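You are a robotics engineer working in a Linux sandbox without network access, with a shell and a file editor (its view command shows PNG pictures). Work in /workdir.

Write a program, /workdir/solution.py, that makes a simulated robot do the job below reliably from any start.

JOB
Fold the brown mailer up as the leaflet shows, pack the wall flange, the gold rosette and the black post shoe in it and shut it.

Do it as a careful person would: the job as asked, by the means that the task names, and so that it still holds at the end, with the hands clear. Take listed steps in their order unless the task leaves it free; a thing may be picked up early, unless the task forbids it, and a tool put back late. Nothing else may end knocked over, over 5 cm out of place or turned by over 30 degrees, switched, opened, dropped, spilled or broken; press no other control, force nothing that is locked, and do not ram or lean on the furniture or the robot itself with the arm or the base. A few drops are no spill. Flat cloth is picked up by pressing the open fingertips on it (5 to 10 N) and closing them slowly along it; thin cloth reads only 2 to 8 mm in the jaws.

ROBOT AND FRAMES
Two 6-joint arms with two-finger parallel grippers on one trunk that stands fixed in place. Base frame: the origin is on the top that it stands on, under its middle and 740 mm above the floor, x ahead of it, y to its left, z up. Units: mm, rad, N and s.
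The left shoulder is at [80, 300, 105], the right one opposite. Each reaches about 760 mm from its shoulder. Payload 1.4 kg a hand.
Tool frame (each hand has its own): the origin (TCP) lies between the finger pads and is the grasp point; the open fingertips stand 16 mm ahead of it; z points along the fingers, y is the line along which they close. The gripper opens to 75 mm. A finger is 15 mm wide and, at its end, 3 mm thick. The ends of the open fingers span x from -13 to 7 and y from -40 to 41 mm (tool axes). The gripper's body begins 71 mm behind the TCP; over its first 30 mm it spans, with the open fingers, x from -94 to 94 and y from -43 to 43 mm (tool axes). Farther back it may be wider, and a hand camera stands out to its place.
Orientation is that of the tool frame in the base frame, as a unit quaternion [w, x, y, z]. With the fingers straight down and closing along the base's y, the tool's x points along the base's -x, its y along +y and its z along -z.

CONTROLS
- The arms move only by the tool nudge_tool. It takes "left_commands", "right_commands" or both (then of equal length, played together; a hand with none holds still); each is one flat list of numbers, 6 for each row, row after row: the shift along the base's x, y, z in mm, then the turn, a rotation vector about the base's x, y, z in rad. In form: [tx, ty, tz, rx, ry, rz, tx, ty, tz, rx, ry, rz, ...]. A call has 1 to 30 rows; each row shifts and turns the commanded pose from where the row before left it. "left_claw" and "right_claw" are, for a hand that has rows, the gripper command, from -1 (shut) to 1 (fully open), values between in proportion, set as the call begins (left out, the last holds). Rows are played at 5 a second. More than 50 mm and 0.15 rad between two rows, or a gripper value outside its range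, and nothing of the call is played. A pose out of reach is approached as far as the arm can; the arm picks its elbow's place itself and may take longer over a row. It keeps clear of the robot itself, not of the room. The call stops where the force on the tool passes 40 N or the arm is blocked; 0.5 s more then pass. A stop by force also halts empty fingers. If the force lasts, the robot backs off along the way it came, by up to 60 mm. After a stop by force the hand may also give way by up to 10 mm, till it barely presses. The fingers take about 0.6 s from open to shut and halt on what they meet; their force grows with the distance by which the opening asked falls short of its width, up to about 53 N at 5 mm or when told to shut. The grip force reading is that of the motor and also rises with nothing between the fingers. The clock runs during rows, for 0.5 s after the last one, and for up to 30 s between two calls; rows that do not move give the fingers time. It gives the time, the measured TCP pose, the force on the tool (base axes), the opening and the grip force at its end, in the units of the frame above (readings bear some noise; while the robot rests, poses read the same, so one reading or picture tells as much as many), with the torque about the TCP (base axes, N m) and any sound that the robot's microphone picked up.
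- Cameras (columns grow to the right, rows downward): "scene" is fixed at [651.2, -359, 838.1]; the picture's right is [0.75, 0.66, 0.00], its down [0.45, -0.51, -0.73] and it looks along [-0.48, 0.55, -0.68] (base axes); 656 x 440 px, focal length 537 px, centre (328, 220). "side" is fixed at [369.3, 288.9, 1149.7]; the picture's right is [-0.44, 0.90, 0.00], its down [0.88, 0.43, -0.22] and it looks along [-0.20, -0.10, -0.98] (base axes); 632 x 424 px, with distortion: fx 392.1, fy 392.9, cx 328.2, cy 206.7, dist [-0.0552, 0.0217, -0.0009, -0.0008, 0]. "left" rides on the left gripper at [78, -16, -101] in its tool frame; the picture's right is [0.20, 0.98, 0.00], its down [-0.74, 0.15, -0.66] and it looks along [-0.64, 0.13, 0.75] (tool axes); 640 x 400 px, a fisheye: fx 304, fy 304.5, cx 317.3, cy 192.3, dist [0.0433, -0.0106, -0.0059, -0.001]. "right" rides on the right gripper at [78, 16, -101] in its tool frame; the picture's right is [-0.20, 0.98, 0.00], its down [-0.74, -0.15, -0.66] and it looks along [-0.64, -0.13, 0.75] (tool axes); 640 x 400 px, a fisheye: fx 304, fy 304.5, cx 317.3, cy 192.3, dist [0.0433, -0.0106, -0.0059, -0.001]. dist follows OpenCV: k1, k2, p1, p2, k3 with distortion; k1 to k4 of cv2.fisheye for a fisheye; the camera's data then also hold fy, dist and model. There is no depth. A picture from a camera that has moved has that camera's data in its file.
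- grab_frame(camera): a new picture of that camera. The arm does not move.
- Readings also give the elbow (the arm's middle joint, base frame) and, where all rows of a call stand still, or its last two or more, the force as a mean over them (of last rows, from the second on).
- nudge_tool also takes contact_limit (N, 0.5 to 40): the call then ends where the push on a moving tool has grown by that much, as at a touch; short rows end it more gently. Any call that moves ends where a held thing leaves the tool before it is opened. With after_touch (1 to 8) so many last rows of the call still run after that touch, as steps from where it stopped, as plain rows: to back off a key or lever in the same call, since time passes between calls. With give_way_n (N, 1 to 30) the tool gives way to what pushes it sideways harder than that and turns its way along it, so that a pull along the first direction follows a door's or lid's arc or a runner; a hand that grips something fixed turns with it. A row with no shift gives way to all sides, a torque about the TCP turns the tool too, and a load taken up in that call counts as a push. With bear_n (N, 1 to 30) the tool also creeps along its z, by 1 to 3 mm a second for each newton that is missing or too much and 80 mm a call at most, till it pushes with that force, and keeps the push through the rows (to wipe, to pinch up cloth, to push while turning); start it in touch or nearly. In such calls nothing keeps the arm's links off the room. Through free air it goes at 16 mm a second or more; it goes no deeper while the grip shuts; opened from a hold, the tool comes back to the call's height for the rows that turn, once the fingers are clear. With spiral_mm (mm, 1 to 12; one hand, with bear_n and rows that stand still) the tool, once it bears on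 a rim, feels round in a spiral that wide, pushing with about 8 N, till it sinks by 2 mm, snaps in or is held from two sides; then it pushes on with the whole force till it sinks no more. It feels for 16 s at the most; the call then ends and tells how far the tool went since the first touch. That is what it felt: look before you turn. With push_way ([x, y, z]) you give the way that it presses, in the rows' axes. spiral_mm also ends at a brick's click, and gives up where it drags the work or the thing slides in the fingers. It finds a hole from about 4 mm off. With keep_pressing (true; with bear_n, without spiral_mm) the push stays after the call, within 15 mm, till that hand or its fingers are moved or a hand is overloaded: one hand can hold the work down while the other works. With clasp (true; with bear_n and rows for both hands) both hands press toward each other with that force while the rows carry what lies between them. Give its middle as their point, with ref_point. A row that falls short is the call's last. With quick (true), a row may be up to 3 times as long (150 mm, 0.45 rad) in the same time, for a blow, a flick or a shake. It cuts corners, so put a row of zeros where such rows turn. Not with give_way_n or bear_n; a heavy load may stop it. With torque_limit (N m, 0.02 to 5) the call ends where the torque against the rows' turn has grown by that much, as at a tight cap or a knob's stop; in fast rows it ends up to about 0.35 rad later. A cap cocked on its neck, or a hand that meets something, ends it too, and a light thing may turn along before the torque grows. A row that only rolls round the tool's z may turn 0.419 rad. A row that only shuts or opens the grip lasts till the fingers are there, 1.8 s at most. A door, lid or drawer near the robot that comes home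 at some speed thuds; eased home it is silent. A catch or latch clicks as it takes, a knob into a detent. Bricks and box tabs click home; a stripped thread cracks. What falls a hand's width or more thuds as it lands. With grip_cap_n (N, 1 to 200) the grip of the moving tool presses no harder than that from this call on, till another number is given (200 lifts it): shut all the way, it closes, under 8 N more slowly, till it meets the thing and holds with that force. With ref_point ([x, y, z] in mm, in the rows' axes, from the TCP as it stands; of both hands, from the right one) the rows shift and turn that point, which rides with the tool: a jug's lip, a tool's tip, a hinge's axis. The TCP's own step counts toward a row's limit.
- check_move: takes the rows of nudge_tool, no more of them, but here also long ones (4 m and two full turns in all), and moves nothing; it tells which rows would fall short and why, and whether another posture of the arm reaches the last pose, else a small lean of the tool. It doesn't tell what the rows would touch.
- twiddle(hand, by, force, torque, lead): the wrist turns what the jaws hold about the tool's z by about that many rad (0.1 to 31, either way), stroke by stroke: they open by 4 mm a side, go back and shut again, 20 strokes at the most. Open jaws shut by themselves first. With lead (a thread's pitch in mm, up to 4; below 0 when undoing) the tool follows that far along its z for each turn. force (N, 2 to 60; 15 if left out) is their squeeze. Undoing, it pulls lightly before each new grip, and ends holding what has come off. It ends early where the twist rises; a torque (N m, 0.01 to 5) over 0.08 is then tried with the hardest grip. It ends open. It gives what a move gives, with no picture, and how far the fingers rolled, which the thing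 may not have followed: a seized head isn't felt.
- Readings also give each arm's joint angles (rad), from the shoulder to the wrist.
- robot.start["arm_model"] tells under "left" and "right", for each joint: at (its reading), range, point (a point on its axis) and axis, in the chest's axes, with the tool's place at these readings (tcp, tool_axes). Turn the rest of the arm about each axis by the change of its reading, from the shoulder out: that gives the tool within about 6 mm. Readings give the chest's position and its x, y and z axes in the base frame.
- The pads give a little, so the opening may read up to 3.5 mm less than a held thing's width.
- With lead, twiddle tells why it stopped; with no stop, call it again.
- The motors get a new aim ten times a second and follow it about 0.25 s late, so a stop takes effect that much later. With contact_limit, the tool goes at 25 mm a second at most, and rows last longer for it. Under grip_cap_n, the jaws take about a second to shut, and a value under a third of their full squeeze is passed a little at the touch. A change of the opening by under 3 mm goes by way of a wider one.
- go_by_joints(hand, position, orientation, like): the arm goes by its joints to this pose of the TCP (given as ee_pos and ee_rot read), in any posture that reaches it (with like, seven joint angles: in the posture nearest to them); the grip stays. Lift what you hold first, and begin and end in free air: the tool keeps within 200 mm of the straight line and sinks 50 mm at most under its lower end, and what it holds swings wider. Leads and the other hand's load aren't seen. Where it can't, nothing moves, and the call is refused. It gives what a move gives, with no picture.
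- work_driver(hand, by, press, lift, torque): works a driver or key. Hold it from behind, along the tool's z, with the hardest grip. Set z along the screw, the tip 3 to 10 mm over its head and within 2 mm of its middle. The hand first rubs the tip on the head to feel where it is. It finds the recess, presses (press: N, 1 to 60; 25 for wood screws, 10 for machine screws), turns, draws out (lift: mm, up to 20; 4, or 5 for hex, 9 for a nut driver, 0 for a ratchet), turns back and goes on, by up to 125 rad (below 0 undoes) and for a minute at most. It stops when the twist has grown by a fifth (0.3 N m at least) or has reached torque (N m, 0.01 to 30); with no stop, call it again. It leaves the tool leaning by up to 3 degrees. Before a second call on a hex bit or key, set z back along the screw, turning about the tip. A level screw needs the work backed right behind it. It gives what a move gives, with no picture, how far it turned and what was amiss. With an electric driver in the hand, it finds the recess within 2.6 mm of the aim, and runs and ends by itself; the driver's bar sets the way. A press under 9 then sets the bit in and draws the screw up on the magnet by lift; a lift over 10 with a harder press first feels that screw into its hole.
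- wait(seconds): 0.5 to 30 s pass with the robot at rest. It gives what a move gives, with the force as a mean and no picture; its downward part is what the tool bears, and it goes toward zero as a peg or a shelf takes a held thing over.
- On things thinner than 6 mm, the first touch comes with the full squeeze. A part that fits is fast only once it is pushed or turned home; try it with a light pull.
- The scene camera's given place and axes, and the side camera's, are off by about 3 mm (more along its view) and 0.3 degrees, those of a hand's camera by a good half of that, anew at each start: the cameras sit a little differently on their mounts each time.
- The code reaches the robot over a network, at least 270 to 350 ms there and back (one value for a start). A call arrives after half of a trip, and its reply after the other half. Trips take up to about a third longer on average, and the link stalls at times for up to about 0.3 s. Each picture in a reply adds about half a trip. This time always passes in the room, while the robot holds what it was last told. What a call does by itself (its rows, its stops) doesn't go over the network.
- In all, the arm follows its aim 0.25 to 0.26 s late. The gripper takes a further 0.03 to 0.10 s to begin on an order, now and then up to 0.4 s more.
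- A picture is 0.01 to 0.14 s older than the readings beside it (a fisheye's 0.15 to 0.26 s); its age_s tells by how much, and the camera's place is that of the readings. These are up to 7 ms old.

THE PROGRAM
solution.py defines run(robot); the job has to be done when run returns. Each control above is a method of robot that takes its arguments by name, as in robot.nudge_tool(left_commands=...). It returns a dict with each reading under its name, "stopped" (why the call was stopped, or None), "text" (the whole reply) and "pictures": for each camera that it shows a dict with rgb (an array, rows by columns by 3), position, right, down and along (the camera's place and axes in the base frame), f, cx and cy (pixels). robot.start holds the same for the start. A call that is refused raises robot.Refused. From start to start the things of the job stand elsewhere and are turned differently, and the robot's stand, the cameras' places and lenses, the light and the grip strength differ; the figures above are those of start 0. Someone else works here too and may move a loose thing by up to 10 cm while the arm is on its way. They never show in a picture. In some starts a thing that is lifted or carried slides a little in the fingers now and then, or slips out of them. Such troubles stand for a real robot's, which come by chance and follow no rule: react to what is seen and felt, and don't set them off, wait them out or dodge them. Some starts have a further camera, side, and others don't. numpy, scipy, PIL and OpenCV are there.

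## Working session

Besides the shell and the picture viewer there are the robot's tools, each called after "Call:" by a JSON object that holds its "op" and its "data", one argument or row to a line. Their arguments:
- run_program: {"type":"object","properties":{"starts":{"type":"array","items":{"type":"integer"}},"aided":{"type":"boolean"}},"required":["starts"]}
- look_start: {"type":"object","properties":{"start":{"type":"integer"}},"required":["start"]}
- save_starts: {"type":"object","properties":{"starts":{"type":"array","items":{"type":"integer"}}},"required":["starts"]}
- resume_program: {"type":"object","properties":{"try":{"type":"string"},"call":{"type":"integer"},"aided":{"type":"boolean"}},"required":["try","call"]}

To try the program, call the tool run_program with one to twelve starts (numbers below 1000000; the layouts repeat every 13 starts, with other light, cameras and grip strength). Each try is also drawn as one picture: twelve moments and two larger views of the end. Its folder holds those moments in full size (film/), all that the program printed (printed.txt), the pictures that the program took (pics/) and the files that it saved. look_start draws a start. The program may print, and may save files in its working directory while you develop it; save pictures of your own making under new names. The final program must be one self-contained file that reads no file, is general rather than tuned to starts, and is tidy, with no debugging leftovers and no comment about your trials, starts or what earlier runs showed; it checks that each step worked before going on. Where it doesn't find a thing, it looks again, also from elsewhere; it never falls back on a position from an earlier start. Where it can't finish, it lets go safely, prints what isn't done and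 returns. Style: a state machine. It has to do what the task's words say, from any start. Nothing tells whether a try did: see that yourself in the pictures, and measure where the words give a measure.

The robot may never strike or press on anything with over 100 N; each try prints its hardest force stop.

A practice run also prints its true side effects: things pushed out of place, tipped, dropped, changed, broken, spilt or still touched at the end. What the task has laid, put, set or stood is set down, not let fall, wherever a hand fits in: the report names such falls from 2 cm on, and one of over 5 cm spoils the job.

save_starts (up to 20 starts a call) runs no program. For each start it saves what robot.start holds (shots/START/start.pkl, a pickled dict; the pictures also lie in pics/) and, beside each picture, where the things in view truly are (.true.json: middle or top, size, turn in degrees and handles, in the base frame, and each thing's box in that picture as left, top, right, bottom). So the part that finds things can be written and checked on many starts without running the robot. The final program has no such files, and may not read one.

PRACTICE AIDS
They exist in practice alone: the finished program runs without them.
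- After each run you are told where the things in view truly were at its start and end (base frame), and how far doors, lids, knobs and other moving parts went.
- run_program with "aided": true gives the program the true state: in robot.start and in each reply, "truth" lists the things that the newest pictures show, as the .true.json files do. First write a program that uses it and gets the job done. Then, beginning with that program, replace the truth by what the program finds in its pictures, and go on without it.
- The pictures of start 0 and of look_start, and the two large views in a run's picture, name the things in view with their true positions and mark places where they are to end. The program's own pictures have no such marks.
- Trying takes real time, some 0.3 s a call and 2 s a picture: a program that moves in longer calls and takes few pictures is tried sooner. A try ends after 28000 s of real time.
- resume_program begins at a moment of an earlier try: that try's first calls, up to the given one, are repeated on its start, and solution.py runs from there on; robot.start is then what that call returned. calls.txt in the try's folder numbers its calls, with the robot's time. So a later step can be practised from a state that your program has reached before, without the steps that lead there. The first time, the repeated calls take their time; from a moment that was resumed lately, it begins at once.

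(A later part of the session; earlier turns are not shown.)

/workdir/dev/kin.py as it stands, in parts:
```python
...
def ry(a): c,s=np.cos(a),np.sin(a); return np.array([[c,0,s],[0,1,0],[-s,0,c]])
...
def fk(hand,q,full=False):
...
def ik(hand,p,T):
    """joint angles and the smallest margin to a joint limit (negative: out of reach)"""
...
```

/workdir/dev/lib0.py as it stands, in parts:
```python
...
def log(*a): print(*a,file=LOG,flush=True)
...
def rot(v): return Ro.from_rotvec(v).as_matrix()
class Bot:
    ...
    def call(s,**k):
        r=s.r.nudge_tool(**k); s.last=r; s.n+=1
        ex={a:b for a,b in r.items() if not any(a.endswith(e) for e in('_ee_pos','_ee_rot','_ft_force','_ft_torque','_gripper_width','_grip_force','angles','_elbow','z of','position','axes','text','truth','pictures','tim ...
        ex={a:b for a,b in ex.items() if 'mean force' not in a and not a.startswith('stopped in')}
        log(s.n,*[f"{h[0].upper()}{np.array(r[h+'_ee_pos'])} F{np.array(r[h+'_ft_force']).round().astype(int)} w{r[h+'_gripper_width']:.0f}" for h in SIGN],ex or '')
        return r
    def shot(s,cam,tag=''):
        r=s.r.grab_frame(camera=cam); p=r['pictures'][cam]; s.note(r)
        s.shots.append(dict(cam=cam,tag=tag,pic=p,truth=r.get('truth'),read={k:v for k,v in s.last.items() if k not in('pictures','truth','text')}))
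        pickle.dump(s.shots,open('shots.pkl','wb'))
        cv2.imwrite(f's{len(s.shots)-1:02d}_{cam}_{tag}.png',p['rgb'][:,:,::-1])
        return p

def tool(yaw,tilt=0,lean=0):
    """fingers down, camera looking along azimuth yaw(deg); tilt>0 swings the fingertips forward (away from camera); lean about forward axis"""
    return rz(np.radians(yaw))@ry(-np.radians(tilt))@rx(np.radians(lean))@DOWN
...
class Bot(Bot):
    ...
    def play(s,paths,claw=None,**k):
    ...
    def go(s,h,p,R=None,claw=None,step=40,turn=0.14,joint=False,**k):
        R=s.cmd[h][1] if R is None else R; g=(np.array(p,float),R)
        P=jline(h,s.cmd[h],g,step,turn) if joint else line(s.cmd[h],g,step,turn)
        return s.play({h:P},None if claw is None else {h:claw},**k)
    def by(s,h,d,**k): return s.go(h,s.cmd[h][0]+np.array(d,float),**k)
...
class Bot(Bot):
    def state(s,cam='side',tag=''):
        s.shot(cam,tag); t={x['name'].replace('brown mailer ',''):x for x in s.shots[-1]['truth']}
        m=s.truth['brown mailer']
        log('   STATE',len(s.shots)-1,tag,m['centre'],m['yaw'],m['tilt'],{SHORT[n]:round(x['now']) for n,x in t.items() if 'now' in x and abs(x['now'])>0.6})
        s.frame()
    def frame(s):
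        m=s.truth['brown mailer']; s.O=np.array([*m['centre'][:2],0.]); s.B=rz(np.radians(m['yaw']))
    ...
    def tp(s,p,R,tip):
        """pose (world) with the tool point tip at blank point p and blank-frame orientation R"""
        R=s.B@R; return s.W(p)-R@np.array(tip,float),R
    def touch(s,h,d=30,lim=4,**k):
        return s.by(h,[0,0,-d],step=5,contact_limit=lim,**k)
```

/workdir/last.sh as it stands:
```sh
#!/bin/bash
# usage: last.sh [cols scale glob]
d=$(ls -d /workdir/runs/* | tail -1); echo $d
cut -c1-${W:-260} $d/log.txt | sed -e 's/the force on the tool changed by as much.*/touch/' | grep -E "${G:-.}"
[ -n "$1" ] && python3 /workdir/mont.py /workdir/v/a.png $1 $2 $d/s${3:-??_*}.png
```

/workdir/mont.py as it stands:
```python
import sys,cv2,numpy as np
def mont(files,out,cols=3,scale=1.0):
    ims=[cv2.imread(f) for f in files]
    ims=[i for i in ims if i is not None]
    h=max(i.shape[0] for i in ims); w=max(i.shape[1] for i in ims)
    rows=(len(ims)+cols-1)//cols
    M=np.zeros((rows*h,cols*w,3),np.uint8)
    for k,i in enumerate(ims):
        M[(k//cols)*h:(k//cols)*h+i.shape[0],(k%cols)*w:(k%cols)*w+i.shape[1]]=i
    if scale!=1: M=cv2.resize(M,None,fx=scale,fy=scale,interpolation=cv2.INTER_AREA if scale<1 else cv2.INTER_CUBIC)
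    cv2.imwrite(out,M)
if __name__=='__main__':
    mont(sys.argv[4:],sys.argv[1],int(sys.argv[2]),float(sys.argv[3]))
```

```bash
cd /workdir/dev; cat > ../solution.py <<'E'
import sys; sys.path.insert(0,'/workdir/dev')
from lib0 import *
def run(robot):
    b=Bot(robot); b.frame()
    L,R='left','right'
    b.go(R,*b.tp([60,10,60],tool(120),[0,0,16]),joint=True)
    b.go(R,*b.tp([60,10,12],tool(120),[0,0,16])); b.touch(R); 
    b.play({R:[b.cmd[R]]*8},bear_n=18,keep_pressing=True)
    tip=[-3,37.5,16]
    T=ry(np.radians(-6))@tool(90,0,0)
    b.go(L,*b.tp([-246,0,40],T,tip),joint=True)
    b.go(L,*b.tp([-246,0,8],T,tip),step=12); b.touch(L)
    z0=(b.cmd[L][0]+b.cmd[L][1]@tip)[2]; log('z0',z0)
    b.go(L,*b.tp([-220,0,z0],T,tip),step=3)
    def arc(a0,a1,r,n=10):
        P=[b.tp([-172-r*np.cos(a),0,z0+r*np.sin(a)],T,tip) for a in np.radians(np.linspace(a0,a1,n))]
        b.play({L:P})
    arc(0,25,48); b.state(); arc(25,50,52); b.state(); b.shot(L,'50'); arc(50,75,56); b.state(); b.shot(L,'75')
    b.go(L,*b.tp([-200,0,110],T,tip)); b.state(); b.shot(L,'rel')
    b.r.wait(seconds=10); b.state()
E
```

```text
(no output)
```

Call:
{"op": "run_program", "data": {
  "starts": [12],
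  "aided": true
}}

```text
start 12: the program ran to its end; ended at 44 s after 21 calls; force stops 0; side effects: fittings box is still touched; picture: runs/011_start12/film.png
truly, at the start (base frame, mm): brown mailer middle [132.0, -75.0, 2.0], turned -97.0 degrees; wall flange middle [171.0, -455.0, 24.0], turned -122.0 degrees; brown mailer inside top [136.0, -76.0, 3.0], turned -97.0 degrees; gold rosette middle [243.0, -500.0, 24.0], turned -122.0 degrees; black post shoe middle [315.0, -545.0, 23.0], turned -122.0 degrees; order board middle [243.0, -500.0, 8.0], turned -122.0 degrees; brown mailer left lid wing middle [326.0, 16.0, 2.0], turned to 0.0 degrees (shut 90.0, open 0.0); brown mailer left inner wall middle [157.0, 134.0, 2.0], turned to 0.0 degrees (shut 90.0, open 0.0); brown mailer left back ear middle [236.0, 33.0, 2.0], turned to 0.0 degrees (shut 90.0, open 0.0); brown mailer left wall top middle [152.0, 96.0, 2.0], turned to 0.0 degrees (shut 90.0, open 0.0); brown mailer left outer wall middle [148.0, 58.0, 2.0], turned to -0.0 degrees (shut 90.0, open 0.0); brown mailer right inner wall middle [108.0, -285.0, 2.0], turned to 0.0 degrees (shut 90.0, open 0.0); brown mailer right wall top middle [112.0, -247.0, 2.0], turned to 0.0 degrees (shut 90.0, open 0.0); brown mailer lid middle [314.0, -97.0, 2.0], turned to -0.0 degrees (shut 90.0, open 0.0); brown mailer tuck flap middle [400.0, -107.0, 2.0], turned to -0.0 degrees (shut 90.0, open 0.0); leaflet middle [540.0, -106.0, 133.0], turned -89.0 degrees
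truly, at the end (base frame, mm): brown mailer middle [132.0, -75.0, 2.0], turned -97.0 degrees; wall flange middle [171.0, -455.0, 24.0], turned -122.0 degrees; brown mailer inside top [136.0, -76.0, 3.0], turned -97.0 degrees; gold rosette middle [243.0, -500.0, 24.0], turned -122.0 degrees; black post shoe middle [315.0, -545.0, 23.0], turned -122.0 degrees; brown mailer right outer wall middle [117.0, -208.0, 2.0], turned to 0.0 degrees (shut 90.0, open 0.0); brown mailer back wall middle [224.0, -86.0, 2.0], turned to 0.0 degrees (shut 90.0, open 0.0); brown mailer right back ear middle [208.0, -205.0, 2.0], turned to 0.0 degrees (shut 90.0, open 0.0); brown mailer front wall middle [41.0, -64.0, 2.0], turned to 0.0 degrees (shut 90.0, open 0.0); brown mailer right wall top middle [112.0, -247.0, 2.0], turned to -0.0 degrees (shut 90.0, open 0.0); brown mailer right front ear middle [28.0, -184.0, 2.0], turned to 0.0 degrees (shut 90.0, open 0.0); brown mailer left wall top middle [152.0, 97.0, 2.0], turned to -0.3 degrees (shut 90.0, open 0.0); brown mailer left outer wall middle [148.0, 58.0, 2.0], turned to 0.4 degrees (shut 90.0, open 0.0); brown mailer left inner wall middle [157.0, 135.0, 2.0], turned to -0.2 degrees (shut 90.0, open 0.0); brown mailer right inner wall middle [108.0, -285.0, 2.0], turned to -0.0 degrees (shut 90.0, open 0.0); brown mailer left front ear middle [56.0, 55.0, 2.0], turned to 0.0 degrees (shut 90.0, open 0.0)
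truly, parts that move: brown mailer left lid wing turns from 90 (shut) to 0 (open) degrees: 0 at the start, 0 to 0 on the way, 0 at the end; brown mailer left inner wall turns from 90 (shut) to 0 (open) degrees: 0 at the start, -0.2 to 3.4 on the way, -0.2 at the end; brown mailer left back ear turns from 90 (shut) to 0 (open) degrees: 0 at the start, 0 to 0 on the way, 0 at the end; brown mailer left wall top turns from 90 (shut) to 0 (open) degrees: 0 at the start, -0.3 to 3.7 on the way, -0.3 at the end; brown mailer left outer wall turns from 90 (shut) to 0 (open) degrees: -0 at the start, -0 to 3.3 on the way, 0.4 at the end; brown mailer right inner wall turns from 90 (shut) to 0 (open) degrees: 0 at the start, 0 to 0 on the way, -0 at the end; brown mailer right wall top turns from 90 (shut) to 0 (open) degrees: 0 at the start, 0 to 0 on the way, -0 at the end; brown mailer lid turns from 90 (shut) to 0 (open) degrees: -0 at the start, -0 to -0 on the way, -0 at the end
```

```bash
cd /workdir; W=100 ./last.sh 3 0.8 '??_left*'
```

```text
/workdir/runs/011_start12
1 L[398.2 296.  112.2] F[0 0 0] w75 R[ 134.8 -136.4   76.5] F[1 1 0] w75 
2 L[398.2 296.  112.2] F[0 0 0] w75 R[ 134.9 -133.8   29.2] F[0 2 1] w75 
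3 L[398.2 296.  112.2] F[0 0 0] w75 R[ 133.4 -135.1   22. ] F[-1  1  0] w75 {'stopped': "stopped in 
4 L[398.2 296.  112.2] F[1 0 0] w75 R[ 133.  -134.7   20.5] F[ 2 -3 17] w74 {'right_still pressing w
5 L[154.8 136.1  58.9] F[ 3 -1  1] w75 R[ 132.9 -134.6   20.4] F[ 4 -4 18] w74 {'right_still pressin
6 L[154.6 135.   28.8] F[0 0 0] w75 R[ 132.9 -134.6   20.4] F[ 4 -4 17] w74 {'right_still pressing w
7 L[154.  135.3  20.8] F[ 0  1 -1] w75 R[ 132.9 -134.6   20.4] F[ 2 -3 18] w74 {'stopped': "stopped 
z0 1.1388277124684976
8 L[152.1 127.2  19.1] F[3 6 3] w75 R[ 132.9 -134.6   20.4] F[ 2 -2 18] w74 {'right_still pressing w
9 L[151.5 125.9  34.8] F[3 5 0] w75 R[ 132.8 -134.6   20.3] F[ 2 -3 18] w74 {'right_still pressing w
   STATE 0  [132.0, -75.0, 2.0] -97.0 0 {'Li': 3, 'Lt': 4, 'Lo': 3}
10 L[147.2 102.6  59.6] F[ 1  0 -1] w75 R[ 132.8 -134.5   20.3] F[ 2 -3 18] w74 {'right_still pressi
   STATE 1  [132.0, -75.0, 2.0] -97.0 0 {}
11 L[149.2  75.6  74.4] F[-1  1  0] w75 R[ 132.8 -134.5   20.3] F[ 2 -3 18] w74 {'right_still pressi
   STATE 3  [132.0, -75.0, 2.0] -97.0 0 {}
12 L[149.9  89.  126.2] F[0 0 0] w75 R[ 132.7 -134.5   20.3] F[ 2 -2 18] w74 {'right_still pressing 
   STATE 5  [132.0, -75.0, 2.0] -97.0 0 {}
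   STATE 7  [132.0, -75.0, 2.0] -97.0 0 {}
```

View /workdir/v/a.png

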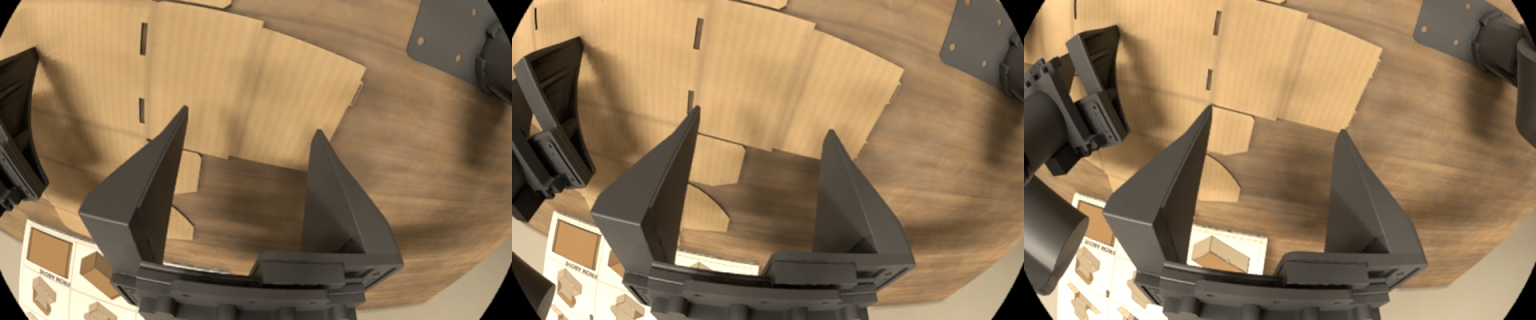

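```bash
cd /workdir/dev; cat >> kin.py <<'E'
def jac(hand,q,tip=(0,0,0)):
    p,T=fk(hand,q); x=p+T@tip; J=np.zeros((6,6))
    for i in range(6):
        d=np.array(q,float); d[i]+=1e-5; p2,T2=fk(hand,d)
        J[:3,i]=(p2+T2@tip-x)/1e-5; J[3:,i]=Ro.from_matrix(T2@T.T).as_rotvec()/1e-5
    return J
E
python3 - <<'E'
s=open('lib0.py').read()
s=s.replace("""        ex={a:b for a,b in r.items()""","""        s.calls.append((dict(s.cmd),{a:b for a,b in r.items() if a not in('truth','pictures','text')},k)); pickle.dump(s.calls,open('calls.pkl','wb'))
        ex={a:b for a,b in r.items()""")
s=s.replace("s.n=0;","s.n=0; s.calls=[];")
s=s.replace("'mean force' not in a and","'mean force' not in a and 'pressing' not in a and")
open('lib0.py','w').write(s)
E
cat > ../solution.py <<'E'
import sys; sys.path.insert(0,'/workdir/dev')
from lib0 import *
def run(robot):
    b=Bot(robot); b.frame()
    L,R='left','right'
    for p,T in (([330,200,40],tool(-20)),([250,200,40],tool(40,20))):
        b.go(L,p,T,joint=True,claw=-1); b.touch(L); b.by(L,[0,0,-25]); c=b.cmd[L]
        for d in ([20,0,0],[-20,0,0],[0,20,0],[0,-20,0],[35,0,0],[0,0,0]): b.go(L,c[0]+d,step=8)
        for w in ([0,0,.15],[0,0,-.15],[.12,0,0],[0,.12,0],[0,-.12,0],[0,0,0]): b.go(L,c[0],rot(w)@c[1])
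        b.by(L,[0,0,80])
E
cat > t3.py <<'E'
import pickle,glob
from kin import *
np.set_printoptions(precision=3,suppress=True,linewidth=200)
C=pickle.load(open(sorted(glob.glob('../runs/*/calls.pkl'))[-1],'rb'))
A=[];B=[]
for cmd,r,k in C:
    if r['stopped']: continue
    h='left'; qc=ik(h,*cmd[h])[0]; q=np.delete(r[h+'_joint angles'],2); J=jac(h,q)
    t=J[:3].T@r[h+'_ft_force']/1000+J[3:].T@r[h+'_ft_torque']
    A.append(q-qc);B.append(t)
A=np.array(A);B=np.array(B)
for i in range(6):
    k=np.polyfit(A[:,i],B[:,i],1); print(i,k,'res',np.std(B[:,i]-np.polyval(k,A[:,i])),'range',A[:,i].min(),A[:,i].max())
print(np.c_[A,B][2:15])
E
```

```text
(no output)
```

Call:
{"op": "run_program", "data": {
  "starts": [12]
}}

```text
start 12: the program crashed; ended at 0 s after 0 calls; force stops 0; side effects: none; picture: runs/012_start12/film.png
truly, at the start (base frame, mm): brown mailer middle [132.0, -75.0, 2.0], turned -97.0 degrees; wall flange middle [171.0, -455.0, 24.0], turned -122.0 degrees; brown mailer inside top [136.0, -76.0, 3.0], turned -97.0 degrees; gold rosette middle [243.0, -500.0, 24.0], turned -122.0 degrees; black post shoe middle [315.0, -545.0, 23.0], turned -122.0 degrees; order board middle [243.0, -500.0, 8.0], turned -122.0 degrees; brown mailer left lid wing middle [326.0, 16.0, 2.0], turned to 0.0 degrees (shut 90.0, open 0.0); brown mailer left inner wall middle [157.0, 134.0, 2.0], turned to 0.0 degrees (shut 90.0, open 0.0); brown mailer left back ear middle [236.0, 33.0, 2.0], turned to 0.0 degrees (shut 90.0, open 0.0); brown mailer left wall top middle [152.0, 96.0, 2.0], turned to 0.0 degrees (shut 90.0, open 0.0); brown mailer left outer wall middle [148.0, 58.0, 2.0], turned to -0.0 degrees (shut 90.0, open 0.0);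 brown mailer right inner wall middle [108.0, -285.0, 2.0], turned to 0.0 degrees (shut 90.0, open 0.0); brown mailer right wall top middle [112.0, -247.0, 2.0], turned to 0.0 degrees (shut 90.0, open 0.0); brown mailer lid middle [314.0, -97.0, 2.0], turned to -0.0 degrees (shut 90.0, open 0.0); brown mailer tuck flap middle [400.0, -107.0, 2.0], turned to -0.0 degrees (shut 90.0, open 0.0); leaflet middle [540.0, -106.0, 133.0], turned -89.0 degrees
truly, at the end (base frame, mm): brown mailer middle [132.0, -75.0, 2.0], turned -97.0 degrees; wall flange middle [171.0, -455.0, 24.0], turned -122.0 degrees; brown mailer inside top [136.0, -76.0, 3.0], turned -97.0 degrees; gold rosette middle [243.0, -500.0, 24.0], turned -122.0 degrees; black post shoe middle [315.0, -545.0, 23.0], turned -122.0 degrees; order board middle [243.0, -500.0, 8.0], turned -122.0 degrees; brown mailer left lid wing middle [326.0, 16.0, 2.0], turned to 0.0 degrees (shut 90.0, open 0.0); brown mailer left inner wall middle [157.0, 134.0, 2.0], turned to 0.0 degrees (shut 90.0, open 0.0); brown mailer left back ear middle [236.0, 33.0, 2.0], turned to 0.0 degrees (shut 90.0, open 0.0); brown mailer left wall top middle [152.0, 96.0, 2.0], turned to 0.0 degrees (shut 90.0, open 0.0); brown mailer left outer wall middle [148.0, 58.0, 2.0], turned to -0.0 degrees (shut 90.0, open 0.0); brown mailer right inner wall middle [108.0, -285.0, 2.0], turned to 0.0 degrees (shut 90.0, open 0.0); brown mailer right wall top middle [112.0, -247.0, 2.0], turned to 0.0 degrees (shut 90.0, open 0.0); brown mailer lid middle [314.0, -97.0, 2.0], turned to -0.0 degrees (shut 90.0, open 0.0); brown mailer tuck flap middle [400.0, -107.0, 2.0], turned to -0.0 degrees (shut 90.0, open 0.0); leaflet middle [540.0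, -106.0, 133.0], turned -89.0 degrees
truly, parts that move: brown mailer left lid wing turns from 90 (shut) to 0 (open) degrees: 0 at the start, 0 to 0 on the way, 0 at the end; brown mailer left inner wall turns from 90 (shut) to 0 (open) degrees: 0 at the start, 0 to 0 on the way, 0 at the end; brown mailer left back ear turns from 90 (shut) to 0 (open) degrees: 0 at the start, 0 to 0 on the way, 0 at the end; brown mailer left wall top turns from 90 (shut) to 0 (open) degrees: 0 at the start, 0 to 0 on the way, 0 at the end; brown mailer left outer wall turns from 90 (shut) to 0 (open) degrees: -0 at the start, -0 to -0 on the way, -0 at the end; brown mailer right inner wall turns from 90 (shut) to 0 (open) degrees: 0 at the start, 0 to 0 on the way, 0 at the end; brown mailer right wall top turns from 90 (shut) to 0 (open) degrees: 0 at the start, 0 to 0 on the way, 0 at the end; brown mailer lid turns from 90 (shut) to 0 (open) degrees: -0 at the start, -0 to -0 on the way, -0 at the end
Traceback (most recent call last):
  File "solution.py", line 4, in run
    b=Bot(robot); b.frame()
                  ~~~~~~~^^
  File "/workdir/dev/lib0.py", line 88, in frame
    m=s.truth['brown mailer']; s.O=np.array([*m['centre'][:2],0.]); s.B=rz(np.radians(m['yaw']))
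      ~~~~~~~^^^^^^^^^^^^^^^^
KeyError: 'brown mailer'
```

```bash
cd /workdir/dev; python3 t3.py; W=45 ../last.sh | head -18
```

```text
/workdir/runs/012_start12Traceback (most recent call last):
  File "/workdir/dev/t3.py", line 4, in <module>
    C=pickle.load(open(sorted(glob.glob('../runs/*/calls.pkl'))[-1],'rb'))
                       ~~~~~~~~~~~~~~~~~~~~~~~~~~~~~~~~~~~~~~~~^^^^
IndexError: list index out of range
```

Call:
{"op": "run_program", "data": {
  "starts": [12],
  "aided": true
}}

```text
start 12: the program ran to its end; ended at 51 s after 32 calls; force stops 0; side effects: none; picture: runs/013_start12/film.png
truly, at the start (base frame, mm): brown mailer middle [132.0, -75.0, 2.0], turned -97.0 degrees; wall flange middle [171.0, -455.0, 24.0], turned -122.0 degrees; brown mailer inside top [136.0, -76.0, 3.0], turned -97.0 degrees; gold rosette middle [243.0, -500.0, 24.0], turned -122.0 degrees; black post shoe middle [315.0, -545.0, 23.0], turned -122.0 degrees; order board middle [243.0, -500.0, 8.0], turned -122.0 degrees; brown mailer left lid wing middle [326.0, 16.0, 2.0], turned to 0.0 degrees (shut 90.0, open 0.0); brown mailer left inner wall middle [157.0, 134.0, 2.0], turned to 0.0 degrees (shut 90.0, open 0.0); brown mailer left back ear middle [236.0, 33.0, 2.0], turned to 0.0 degrees (shut 90.0, open 0.0); brown mailer left wall top middle [152.0, 96.0, 2.0], turned to 0.0 degrees (shut 90.0, open 0.0); brown mailer left outer wall middle [148.0, 58.0, 2.0], turned to -0.0 degrees (shut 90.0, open 0.0); brown mailer right inner wall middle [108.0, -285.0, 2.0], turned to 0.0 degrees (shut 90.0, open 0.0); brown mailer right wall top middle [112.0, -247.0, 2.0], turned to 0.0 degrees (shut 90.0, open 0.0); brown mailer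 lid middle [314.0, -97.0, 2.0], turned to -0.0 degrees (shut 90.0, open 0.0); brown mailer tuck flap middle [400.0, -107.0, 2.0], turned to -0.0 degrees (shut 90.0, open 0.0); leaflet middle [540.0, -106.0, 133.0], turned -89.0 degrees
truly, at the end (base frame, mm): brown mailer middle [132.0, -75.0, 2.0], turned -97.0 degrees; wall flange middle [171.0, -455.0, 24.0], turned -122.0 degrees; brown mailer inside top [136.0, -76.0, 3.0], turned -97.0 degrees; gold rosette middle [243.0, -500.0, 24.0], turned -122.0 degrees; black post shoe middle [315.0, -545.0, 23.0], turned -122.0 degrees; brown mailer left inner wall middle [157.0, 134.0, 2.0], turned to 0.0 degrees (shut 90.0, open 0.0); brown mailer left wall top middle [152.0, 96.0, 2.0], turned to 0.0 degrees (shut 90.0, open 0.0); order board middle [243.0, -500.0, 8.0], turned -122.0 degrees; brown mailer left back ear middle [236.0, 33.0, 2.0], turned to 0.0 degrees (shut 90.0, open 0.0); brown mailer left outer wall middle [148.0, 58.0, 2.0], turned to -0.0 degrees (shut 90.0, open 0.0); brown mailer left lid wing middle [326.0, 16.0, 2.0], turned to 0.0 degrees (shut 90.0, open 0.0); brown mailer left front ear middle [56.0, 54.0, 2.0], turned to -0.0 degrees (shut 90.0, open 0.0); brown mailer back wall middle [224.0, -86.0, 2.0], turned to -0.0 degrees (shut 90.0, open 0.0); brown mailer lid middle [314.0, -97.0, 2.0], turned to -0.0 degrees (shut 90.0, open 0.0); brown mailer front wall middle [41.0, -65.0, 2.0], turned to 0.0 degrees (shut 90.0, open 0.0); brown mailer tuck flap middle [400.0, -107.0, 2.0], turned to -0.0 degrees (shut 90.0, open 0.0)
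truly, parts that move: brown mailer left lid wing turns from 90 (shut) to 0 (open) degrees: 0 at the start, 0 to 0 on the way, 0 at the end; brown mailer left inner wall turns from 90 (shut) to 0 (open) degrees: 0 at the start, 0 to 0 on the way, 0 at the end; brown mailer left back ear turns from 90 (shut) to 0 (open) degrees: 0 at the start, 0 to 0 on the way, 0 at the end; brown mailer left wall top turns from 90 (shut) to 0 (open) degrees: 0 at the start, 0 to 0 on the way, 0 at the end; brown mailer left outer wall turns from 90 (shut) to 0 (open) degrees: -0 at the start, -0 to -0 on the way, -0 at the end; brown mailer right inner wall turns from 90 (shut) to 0 (open) degrees: 0 at the start, 0 to 0 on the way, 0 at the end; brown mailer right wall top turns from 90 (shut) to 0 (open) degrees: 0 at the start, 0 to 0 on the way, 0 at the end; brown mailer lid turns from 90 (shut) to 0 (open) degrees: -0 at the start, -0 to -0 on the way, -0 at the end
```

```bash
cd /workdir/dev; python3 t3.py; W=45 ../last.sh | head -18
```

```text
0 [49.375 -0.062] res 0.24405063835183155 range -0.013298312450013505 0.020837924762953042
1 [65.151 -0.689] res 0.6385060289616941 range -0.06348489862885476 0.0149098774628523
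2 [69.926 -0.311] res 0.4963219850019902 range -0.06292778445516456 0.012088200959736728
3 [13.514 -0.27 ] res 0.3775544797305409 range -0.01061707580371496 0.19991251809404065
4 [12.147 -0.015] res 0.16373345043305346 range -0.06667951331375299 0.06671789122427851
5 [ 8.729 -0.037] res 0.08160261536562666 range -0.038668217340033895 0.03054431913669565
[[ 0.006 -0.055 -0.012  0.116 -0.015  0.008  0.603 -3.323 -0.855  1.806 -0.377  0.14 ]
 [-0.005 -0.053 -0.051  0.025  0.02  -0.004 -0.65  -4.738 -4.605 -0.3    0.369 -0.125]
 [ 0.021 -0.057 -0.032  0.049 -0.054  0.031  0.961 -4.065 -2.783  0.737 -0.766  0.24 ]
 [-0.013 -0.051 -0.03   0.092  0.06  -0.013 -0.969 -3.726 -2.026  1.055  0.618 -0.165]
 [ 0.015 -0.049 -0.004  0.156 -0.021  0.015  1.068 -2.975 -0.424  2.018 -0.652  0.155]
 [-0.002 -0.05  -0.039  0.076 -0.008 -0.003 -0.28  -4.977 -4.052  0.302  0.083  0.019]
 [ 0.004 -0.047 -0.043  0.08   0.002 -0.002  0.064 -3.883 -3.127  0.191 -0.118  0.07 ]
 [ 0.001 -0.049 -0.039  0.075 -0.001  0.021  0.037 -3.747 -2.947  0.407 -0.041  0.065]
 [ 0.008 -0.053 -0.038  0.073 -0.007  0.     0.203 -4.51  -3.543  0.34   0.094 -0.134]
 [ 0.003 -0.061 -0.023  0.055  0.006  0.008  0.149 -3.59  -1.67   1.266 -0.138  0.08 ]
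 [ 0.006 -0.052 -0.043  0.089 -0.004  0.012 -0.01  -4.957 -3.858  0.565  0.052 -0.081]
 [ 0.009 -0.052 -0.037  0.074  0.009  0.013  0.152 -3.856 -2.086  1.189 -0.073  0.068]
 [ 0.009  0.008  0.006 -0.011  0.009  0.011  0.11   0.506  0.885  0.337 -0.023 -0.042]]
/workdir/runs/013_start12
1 L[329.3 199.   37. ] F[ 3 -1  1] w0 R[ 188.
2 L[329.3 199.5  16.1] F[0 0 0] w0 R[ 188.3 -
3 L[329.8 199.6  14.5] F[ 1 -1 18] w0 R[ 188.
4 L[331.3 200.8  14.8] F[-5  0 14] w0 R[ 188.
5 L[327.3 197.4  15.3] F[ 4  1 17] w0 R[ 188.
6 L[329.4 202.6  14.3] F[-2 -3 16] w0 R[ 188.
7 L[329.2 195.7  15. ] F[-1  4 14] w0 R[ 188.
8 L[332.3 200.9  14.8] F[-6 -2 13] w0 R[ 188.
9 L[329.4 198.8  14.7] F[ 2  0 18] w0 R[ 188.
10 L[329.4 198.7  14.7] F[ 1 -1 14] w0 R[ 188
11 L[329.4 198.2  14.8] F[ 1 -1 14] w0 R[ 188
12 L[329.2 195.8  15.5] F[ 2 -1 16] w0 R[ 188
13 L[330.1 198.6  14.7] F[-2  0 14] w0 R[ 188
14 L[327.7 197.4  15.5] F[ 0  0 19] w0 R[ 188
15 L[329.2 198.2  14.7] F[-2  0 15] w0 R[ 188
16 L[328.9 198.   67.4] F[-2  0 -2] w0 R[ 188
17 L[250.4 201.4  38.7] F[ 2 -2  0] w0 R[ 188
```

```bash
cd /workdir; ls; ls dev runs; cat dev/lib0.py; cat dev/kin.py; cat dev/cam.py; cat last.sh
```

```text
dev
last.sh
lay.py
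mont.py
pics
runs
shots
solution.py
start0
v
dev:
__pycache__
cam.py
k0.py
kin.py
lib0.py
t1.py
t2.py
t3.py

runs:
002_start11
003_start12
004_start12
005_start12
006_start12
007_start12
008_start12
009_start12
010_start12
011_start12
012_start12
013_start12
import numpy as np, pickle, cv2, json
from kin import *
np.set_printoptions(precision=1,suppress=True,linewidth=200)
DOWN=np.diag([-1.,1,-1])
LOG=open('log.txt','w')
def log(*a): print(*a,file=LOG,flush=True)
def rv(R): return Ro.from_matrix(R).as_rotvec()
def rot(v): return Ro.from_rotvec(v).as_matrix()
class Bot:
    def __init__(s,robot):
        s.r=robot; s.last=robot.start; s.n=0; s.calls=[]; s.shots=[]; s.truth={}
        if 'left_ee_pos' not in s.last: s.last=robot.wait(seconds=0.5)
        s.note(robot.start)
    def note(s,r):
        for t in r.get('truth') or []: s.truth[t['name'].replace('brown mailer ','')]=t
    def pose(s,h): return np.array(s.last[h+'_ee_pos']),quat2R(s.last[h+'_ee_rot'])
    def call(s,**k):
        r=s.r.nudge_tool(**k); s.last=r; s.n+=1
        s.calls.append((dict(s.cmd),{a:b for a,b in r.items() if a not in('truth','pictures','text')},k)); pickle.dump(s.calls,open('calls.pkl','wb'))
        ex={a:b for a,b in r.items() if not any(a.endswith(e) for e in('_ee_pos','_ee_rot','_ft_force','_ft_torque','_gripper_width','_grip_force','angles','_elbow','z of','position','axes','text','truth','pictures','time_s')) and b is not None}
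        ex={a:b for a,b in ex.items() if 'mean force' not in a and 'pressing' not in a and not a.startswith('stopped in')}
        log(s.n,*[f"{h[0].upper()}{np.array(r[h+'_ee_pos'])} F{np.array(r[h+'_ft_force']).round().astype(int)} w{r[h+'_gripper_width']:.0f}" for h in SIGN],ex or '')
        return r
    def shot(s,cam,tag=''):
        r=s.r.grab_frame(camera=cam); p=r['pictures'][cam]; s.note(r)
        s.shots.append(dict(cam=cam,tag=tag,pic=p,truth=r.get('truth'),read={k:v for k,v in s.last.items() if k not in('pictures','truth','text')}))
        pickle.dump(s.shots,open('shots.pkl','wb'))
        cv2.imwrite(f's{len(s.shots)-1:02d}_{cam}_{tag}.png',p['rgb'][:,:,::-1])
        return p

def tool(yaw,tilt=0,lean=0):
    """fingers down, camera looking along azimuth yaw(deg); tilt>0 swings the fingertips forward (away from camera); lean about forward axis"""
    return rz(np.radians(yaw))@ry(-np.radians(tilt))@rx(np.radians(lean))@DOWN
def line(a,b,step=40,turn=0.14,n=None):
    (p0,R0),(p1,R1)=a,b; p1=np.asarray(p1,float); w=rv(R1@R0.T)
    n=n or max(1,int(np.ceil(max(np.linalg.norm(p1-p0)/step,np.linalg.norm(w)/turn))))
    return [(p0+(p1-p0)*k/n,rot(w*k/n)@R0) for k in range(1,n+1)]
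def jline(h,a,b,step=40,turn=0.14):
    q0,m0=ik(h,*a); q1,m1=ik(h,*b)
    assert q1 is not None and m1>-0.01,('unreach',h,b[0],q1,m1)
    for n in range(1,200):
        P=[a]+[fk(h,q0+(q1-q0)*k/n) for k in range(1,n+1)]
        if all(np.linalg.norm(u[0]-v[0])<step and np.linalg.norm(rv(u[1]@v[1].T))<turn for u,v in zip(P,P[1:])): return P[1:]
class Bot(Bot):
    def __init__(s,robot):
        super().__init__(robot); s.cmd={h:s.pose(h) for h in SIGN}; s.hold=set()
    def play(s,paths,claw=None,**k):
        n=max(len(p) for p in paths.values())
        paths=dict(paths)
        for h in s.hold:
            if h not in paths: paths[h]=[s.cmd[h]]
        moving=[h for h in paths if h not in s.hold or len(paths[h])>1]
        paths={h:list(p)+[p[-1]]*(n-len(p)) for h,p in paths.items()}
        for h,p in paths.items():
            m=[ik(h,*u) for u in p]; i=int(np.argmin([x[1] for x in m]))
            if m[i][1]<0: log('!! IK',h,i,p[i][0],m[i])
        for i in range(0,n,30):
            a={}
            for h,p in paths.items():
                rows=[]; c=s.cmd[h]
                for u in p[i:i+30]:
                    rows+=list(u[0]-c[0])+list(rv(u[1]@c[1].T)); c=u
                a[h+'_commands']=[float(x) for x in rows]; s.cmd[h]=c
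                if claw and h in claw: a[h+'_claw']=claw[h]
            r=s.call(**a,**k)
            short=any('out of reach' in x for x in r)
            if r['stopped'] or short or 'bear_n' in k or 'give_way_n' in k:
                for h in moving:
                    if r['stopped'] or not short or any(x.startswith(h) and 'out of reach' in x for x in r): s.cmd[h]=s.pose(h)
                if r['stopped']: return r
        return r
    def go(s,h,p,R=None,claw=None,step=40,turn=0.14,joint=False,**k):
        R=s.cmd[h][1] if R is None else R; g=(np.array(p,float),R)
        P=jline(h,s.cmd[h],g,step,turn) if joint else line(s.cmd[h],g,step,turn)
        return s.play({h:P},None if claw is None else {h:claw},**k)
    def by(s,h,d,**k): return s.go(h,s.cmd[h][0]+np.array(d,float),**k)
    def claw(s,h,c,**k): return s.play({h:[s.cmd[h]]*2},{h:c},**k)

def unit(v): v=np.asarray(v,float); return v/np.linalg.norm(v)
SHORT={'brown mailer':'base','front wall':'F','back wall':'B','lid':'lid','tuck flap':'tuck','left front ear':'LFe','right front ear':'RFe','left back ear':'LBe','right back ear':'RBe','left outer wall':'Lo','left wall top':'Lt','left inner wall':'Li','right outer wall':'Ro','right wall top':'Rt','right inner wall':'Ri','left lid wing':'Lw','right lid wing':'Rw'}
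class Bot(Bot):
    def state(s,cam='side',tag=''):
        s.shot(cam,tag); t={x['name'].replace('brown mailer ',''):x for x in s.shots[-1]['truth']}
        m=s.truth['brown mailer']
        log('   STATE',len(s.shots)-1,tag,m['centre'],m['yaw'],m['tilt'],{SHORT[n]:round(x['now']) for n,x in t.items() if 'now' in x and abs(x['now'])>0.6})
        s.frame()
    def frame(s):
        m=s.truth['brown mailer']; s.O=np.array([*m['centre'][:2],0.]); s.B=rz(np.radians(m['yaw']))
    def W(s,p): return s.O+s.B@np.array(p,float)
    def tp(s,p,R,tip):
        """pose (world) with the tool point tip at blank point p and blank-frame orientation R"""
        R=s.B@R; return s.W(p)-R@np.array(tip,float),R
    def touch(s,h,d=30,lim=4,**k):
        return s.by(h,[0,0,-d],step=5,contact_limit=lim,**k)
import numpy as np
from scipy.spatial.transform import Rotation as Ro
SIGN={'left':1.0,'right':-1.0}
QLO=np.array([-2.58309,-1.53589,0.03491,-1.53589,0.03491,-2.05949])
QHI=np.array([3.01942,2.05949,3.05433,1.53589,3.10669,2.05949])
L1=264.0; L2=np.hypot(245,60); A2=np.arctan2(60,245); L3=74.0; L4=166.3; OFF=44.0
def rx(a): c,s=np.cos(a),np.sin(a); return np.array([[1,0,0],[0,c,-s],[0,s,c]])
def ry(a): c,s=np.cos(a),np.sin(a); return np.array([[c,0,s],[0,1,0],[-s,0,c]])
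def rz(a): c,s=np.cos(a),np.sin(a); return np.array([[c,-s,0],[s,c,0],[0,0,1]])
T0=np.array([[0,0,1.],[0,1,0],[-1,0,0]])
def fk(hand,q,full=False):
    s=SIGN[hand]; R=rz(-s*q[0]); base=np.array([60,300*s,105.])
    sh=base+R@[20,0,0]; R=R@ry(q[1]); el=sh+R@[0,0,L1]
    R3=R@ry(q[2]-np.pi/2); j4=el+R3@[245,0,60]
    R4=R3@ry(q[3]); w=j4+R4@[L3,0,0]
    R5=R4@rz(s*(q[4]-np.pi/2)); R6=R5@rx(-s*q[5])
    T=R6@T0; p=w+T@[OFF,0,L4]
    if full: return dict(sh=sh,el=el,j4=j4,w=w,p=p,T=T,R2=R,R3=R3,R4=R4,R5=R5)
    return p,T
def ik(hand,p,T):
    """joint angles and the smallest margin to a joint limit (negative: out of reach)"""
    s=SIGN[hand]; w=np.asarray(p)-T@[OFF,0,L4]; d=w-[60,300*s,105]
    az=np.arctan2(d[1],d[0]); R=rz(az); z=R.T@T[:,2]
    a5=np.arcsin(np.clip(z[1],-1,1)); pitch=np.arctan2(-z[2],z[0])
    if pitch<-np.pi/2: pitch+=2*np.pi
    r=np.hypot(d[0],d[1])-20-L3*np.cos(pitch); v=d[2]+L3*np.sin(pitch)
    D=np.hypot(r,v); c=(D*D-L1*L1-L2*L2)/(2*L1*L2)
    if abs(c)>1: return None,-1.0
    b=np.arccos(c)
    q2=np.arctan2(r,v)-np.arctan2(L2*np.sin(b),L1+L2*np.cos(b)); q3=b+A2
    q4=pitch-q2-(q3-np.pi/2)
    M=(R@ry(pitch)@rz(a5)).T@T@T0.T
    q=np.array([-s*az,q2,q3,q4,np.pi/2+s*a5,-s*np.arctan2(M[2,1],M[1,1])])
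    return q,float(np.min(np.minimum(q-QLO,QHI-q)))
def quat2R(q): return Ro.from_quat([q[1],q[2],q[3],q[0]]).as_matrix()
def R2quat(R): x,y,z,w=Ro.from_matrix(R).as_quat(); return [w,x,y,z]
if __name__=='__main__':
    np.set_printoptions(precision=3,suppress=True)
    print(fk('left',[0.665,0.319,1.326,1.51,1.566,-0.234]),quat2R([-0.006,0.434,0.901,-0.001]))
    print(ik('left',[306.5,118.8,157.8],quat2R([-0.006,0.434,0.901,-0.001])))
    print(ik('right',[375.1,-297.0,151.9],quat2R([-0.019,0.001,1.0,0.002])))
    rng=np.random.default_rng(0)
    for h in SIGN:
        for i in range(5):
            q=rng.uniform([-1,0,1,0,1,-2],[2,1,2.5,1.5,2,2]); p,T=fk(h,q); print(np.abs(ik(h,p,T)[0]-q).max())
    D=np.diag([-1.,1,-1])
    for tilt in (0,-20,-40,-60,20):
      print('tilt',tilt,'(neg: fingers point outward)')
      for z in (16,50,90,130,170,220,280):
        ok=[r for r in range(0,800,5) if ik('left',[60+r,300,z],ry(np.radians(tilt))@D)[1]>0.0]
        print('  z',z,(ok[0],ok[-1],len(ok)*5) if ok else None,end='')
      print()
def jac(hand,q,tip=(0,0,0)):
    p,T=fk(hand,q); x=p+T@tip; J=np.zeros((6,6))
    for i in range(6):
        d=np.array(q,float); d[i]+=1e-5; p2,T2=fk(hand,d)
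        J[:3,i]=(p2+T2@tip-x)/1e-5; J[3:,i]=Ro.from_matrix(T2@T.T).as_rotvec()/1e-5
    return J
import numpy as np, cv2
def camR(p): return np.array([p['right'],p['down'],p['along']],float)
def lens(p,c):
    """camera-frame points -> pixels"""
    c=np.asarray(c,float); x,y,z=c[...,0],c[...,1],c[...,2]
    fy=p.get('fy',p['f']); d=p.get('dist')
    if p.get('model')=='fisheye':
        r=np.hypot(x,y)+1e-9; t=np.arctan2(r,z); t2=t*t
        k=t*(1+t2*(d[0]+t2*(d[1]+t2*(d[2]+t2*d[3]))))/r
        k=np.where(t>1.35,1e3,k)
        u,v=x*k,y*k
    else:
        z=np.where(z<1,1e-3,z); u,v=x/z,y/z
        if d is not None:
            r2=np.minimum(u*u+v*v,2.0); k=1+r2*(d[0]+r2*(d[1]+r2*d[4]))
            u,v=u*k+2*d[2]*u*v+d[3]*(r2+2*u*u),v*k+d[2]*(r2+2*v*v)+2*d[3]*u*v
    return np.stack([p['f']*u+p['cx'],fy*v+p['cy']],-1)
def project(p,X): return lens(p,(np.asarray(X,float)-p['position'])@camR(p).T)
def ray(p,uv):
    uv=np.asarray(uv,float); fy=p.get('fy',p['f']); d=p.get('dist')
    a=np.stack([(uv[...,0]-p['cx'])/p['f'],(uv[...,1]-p['cy'])/fy],-1)
    if p.get('model')=='fisheye':
        r=np.linalg.norm(a,axis=-1)+1e-12; t=r.copy()
        for _ in range(12):
            t2=t*t; t=r/(1+t2*(d[0]+t2*(d[1]+t2*(d[2]+t2*d[3]))))
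        c=np.concatenate([a*(np.sin(t)/r)[...,None],np.cos(t)[...,None]],-1)
    else:
        c=np.concatenate([a,np.ones_like(a[...,:1])],-1)
        if d is not None:
            for _ in range(8):
                e=lens(p,c*1000)-uv; c[...,0]-=e[...,0]/p['f']; c[...,1]-=e[...,1]/fy
        c/=np.linalg.norm(c,axis=-1,keepdims=True)
    return c@camR(p)
def onplane(p,uv,z):
    r=ray(p,uv); return p['position']+r*((z-p['position'][2])/r[...,2:3])
def ortho(p,o,ex,ey,xs,ys):
    X=np.asarray(o,float)+xs[None,:,None]*np.asarray(ex,float)+ys[:,None,None]*np.asarray(ey,float)
    uv=project(p,X).astype(np.float32)
    return cv2.remap(p['rgb'],uv[...,0],uv[...,1],cv2.INTER_CUBIC)
#!/bin/bash
# usage: last.sh [cols scale glob]
d=$(ls -d /workdir/runs/* | tail -1); echo $d
cut -c1-${W:-260} $d/log.txt | sed -e 's/the force on the tool changed by as much.*/touch/' | grep -E "${G:-.}"
[ -n "$1" ] && python3 /workdir/mont.py /workdir/v/a.png $1 $2 $d/s${3:-??_*}.png
```

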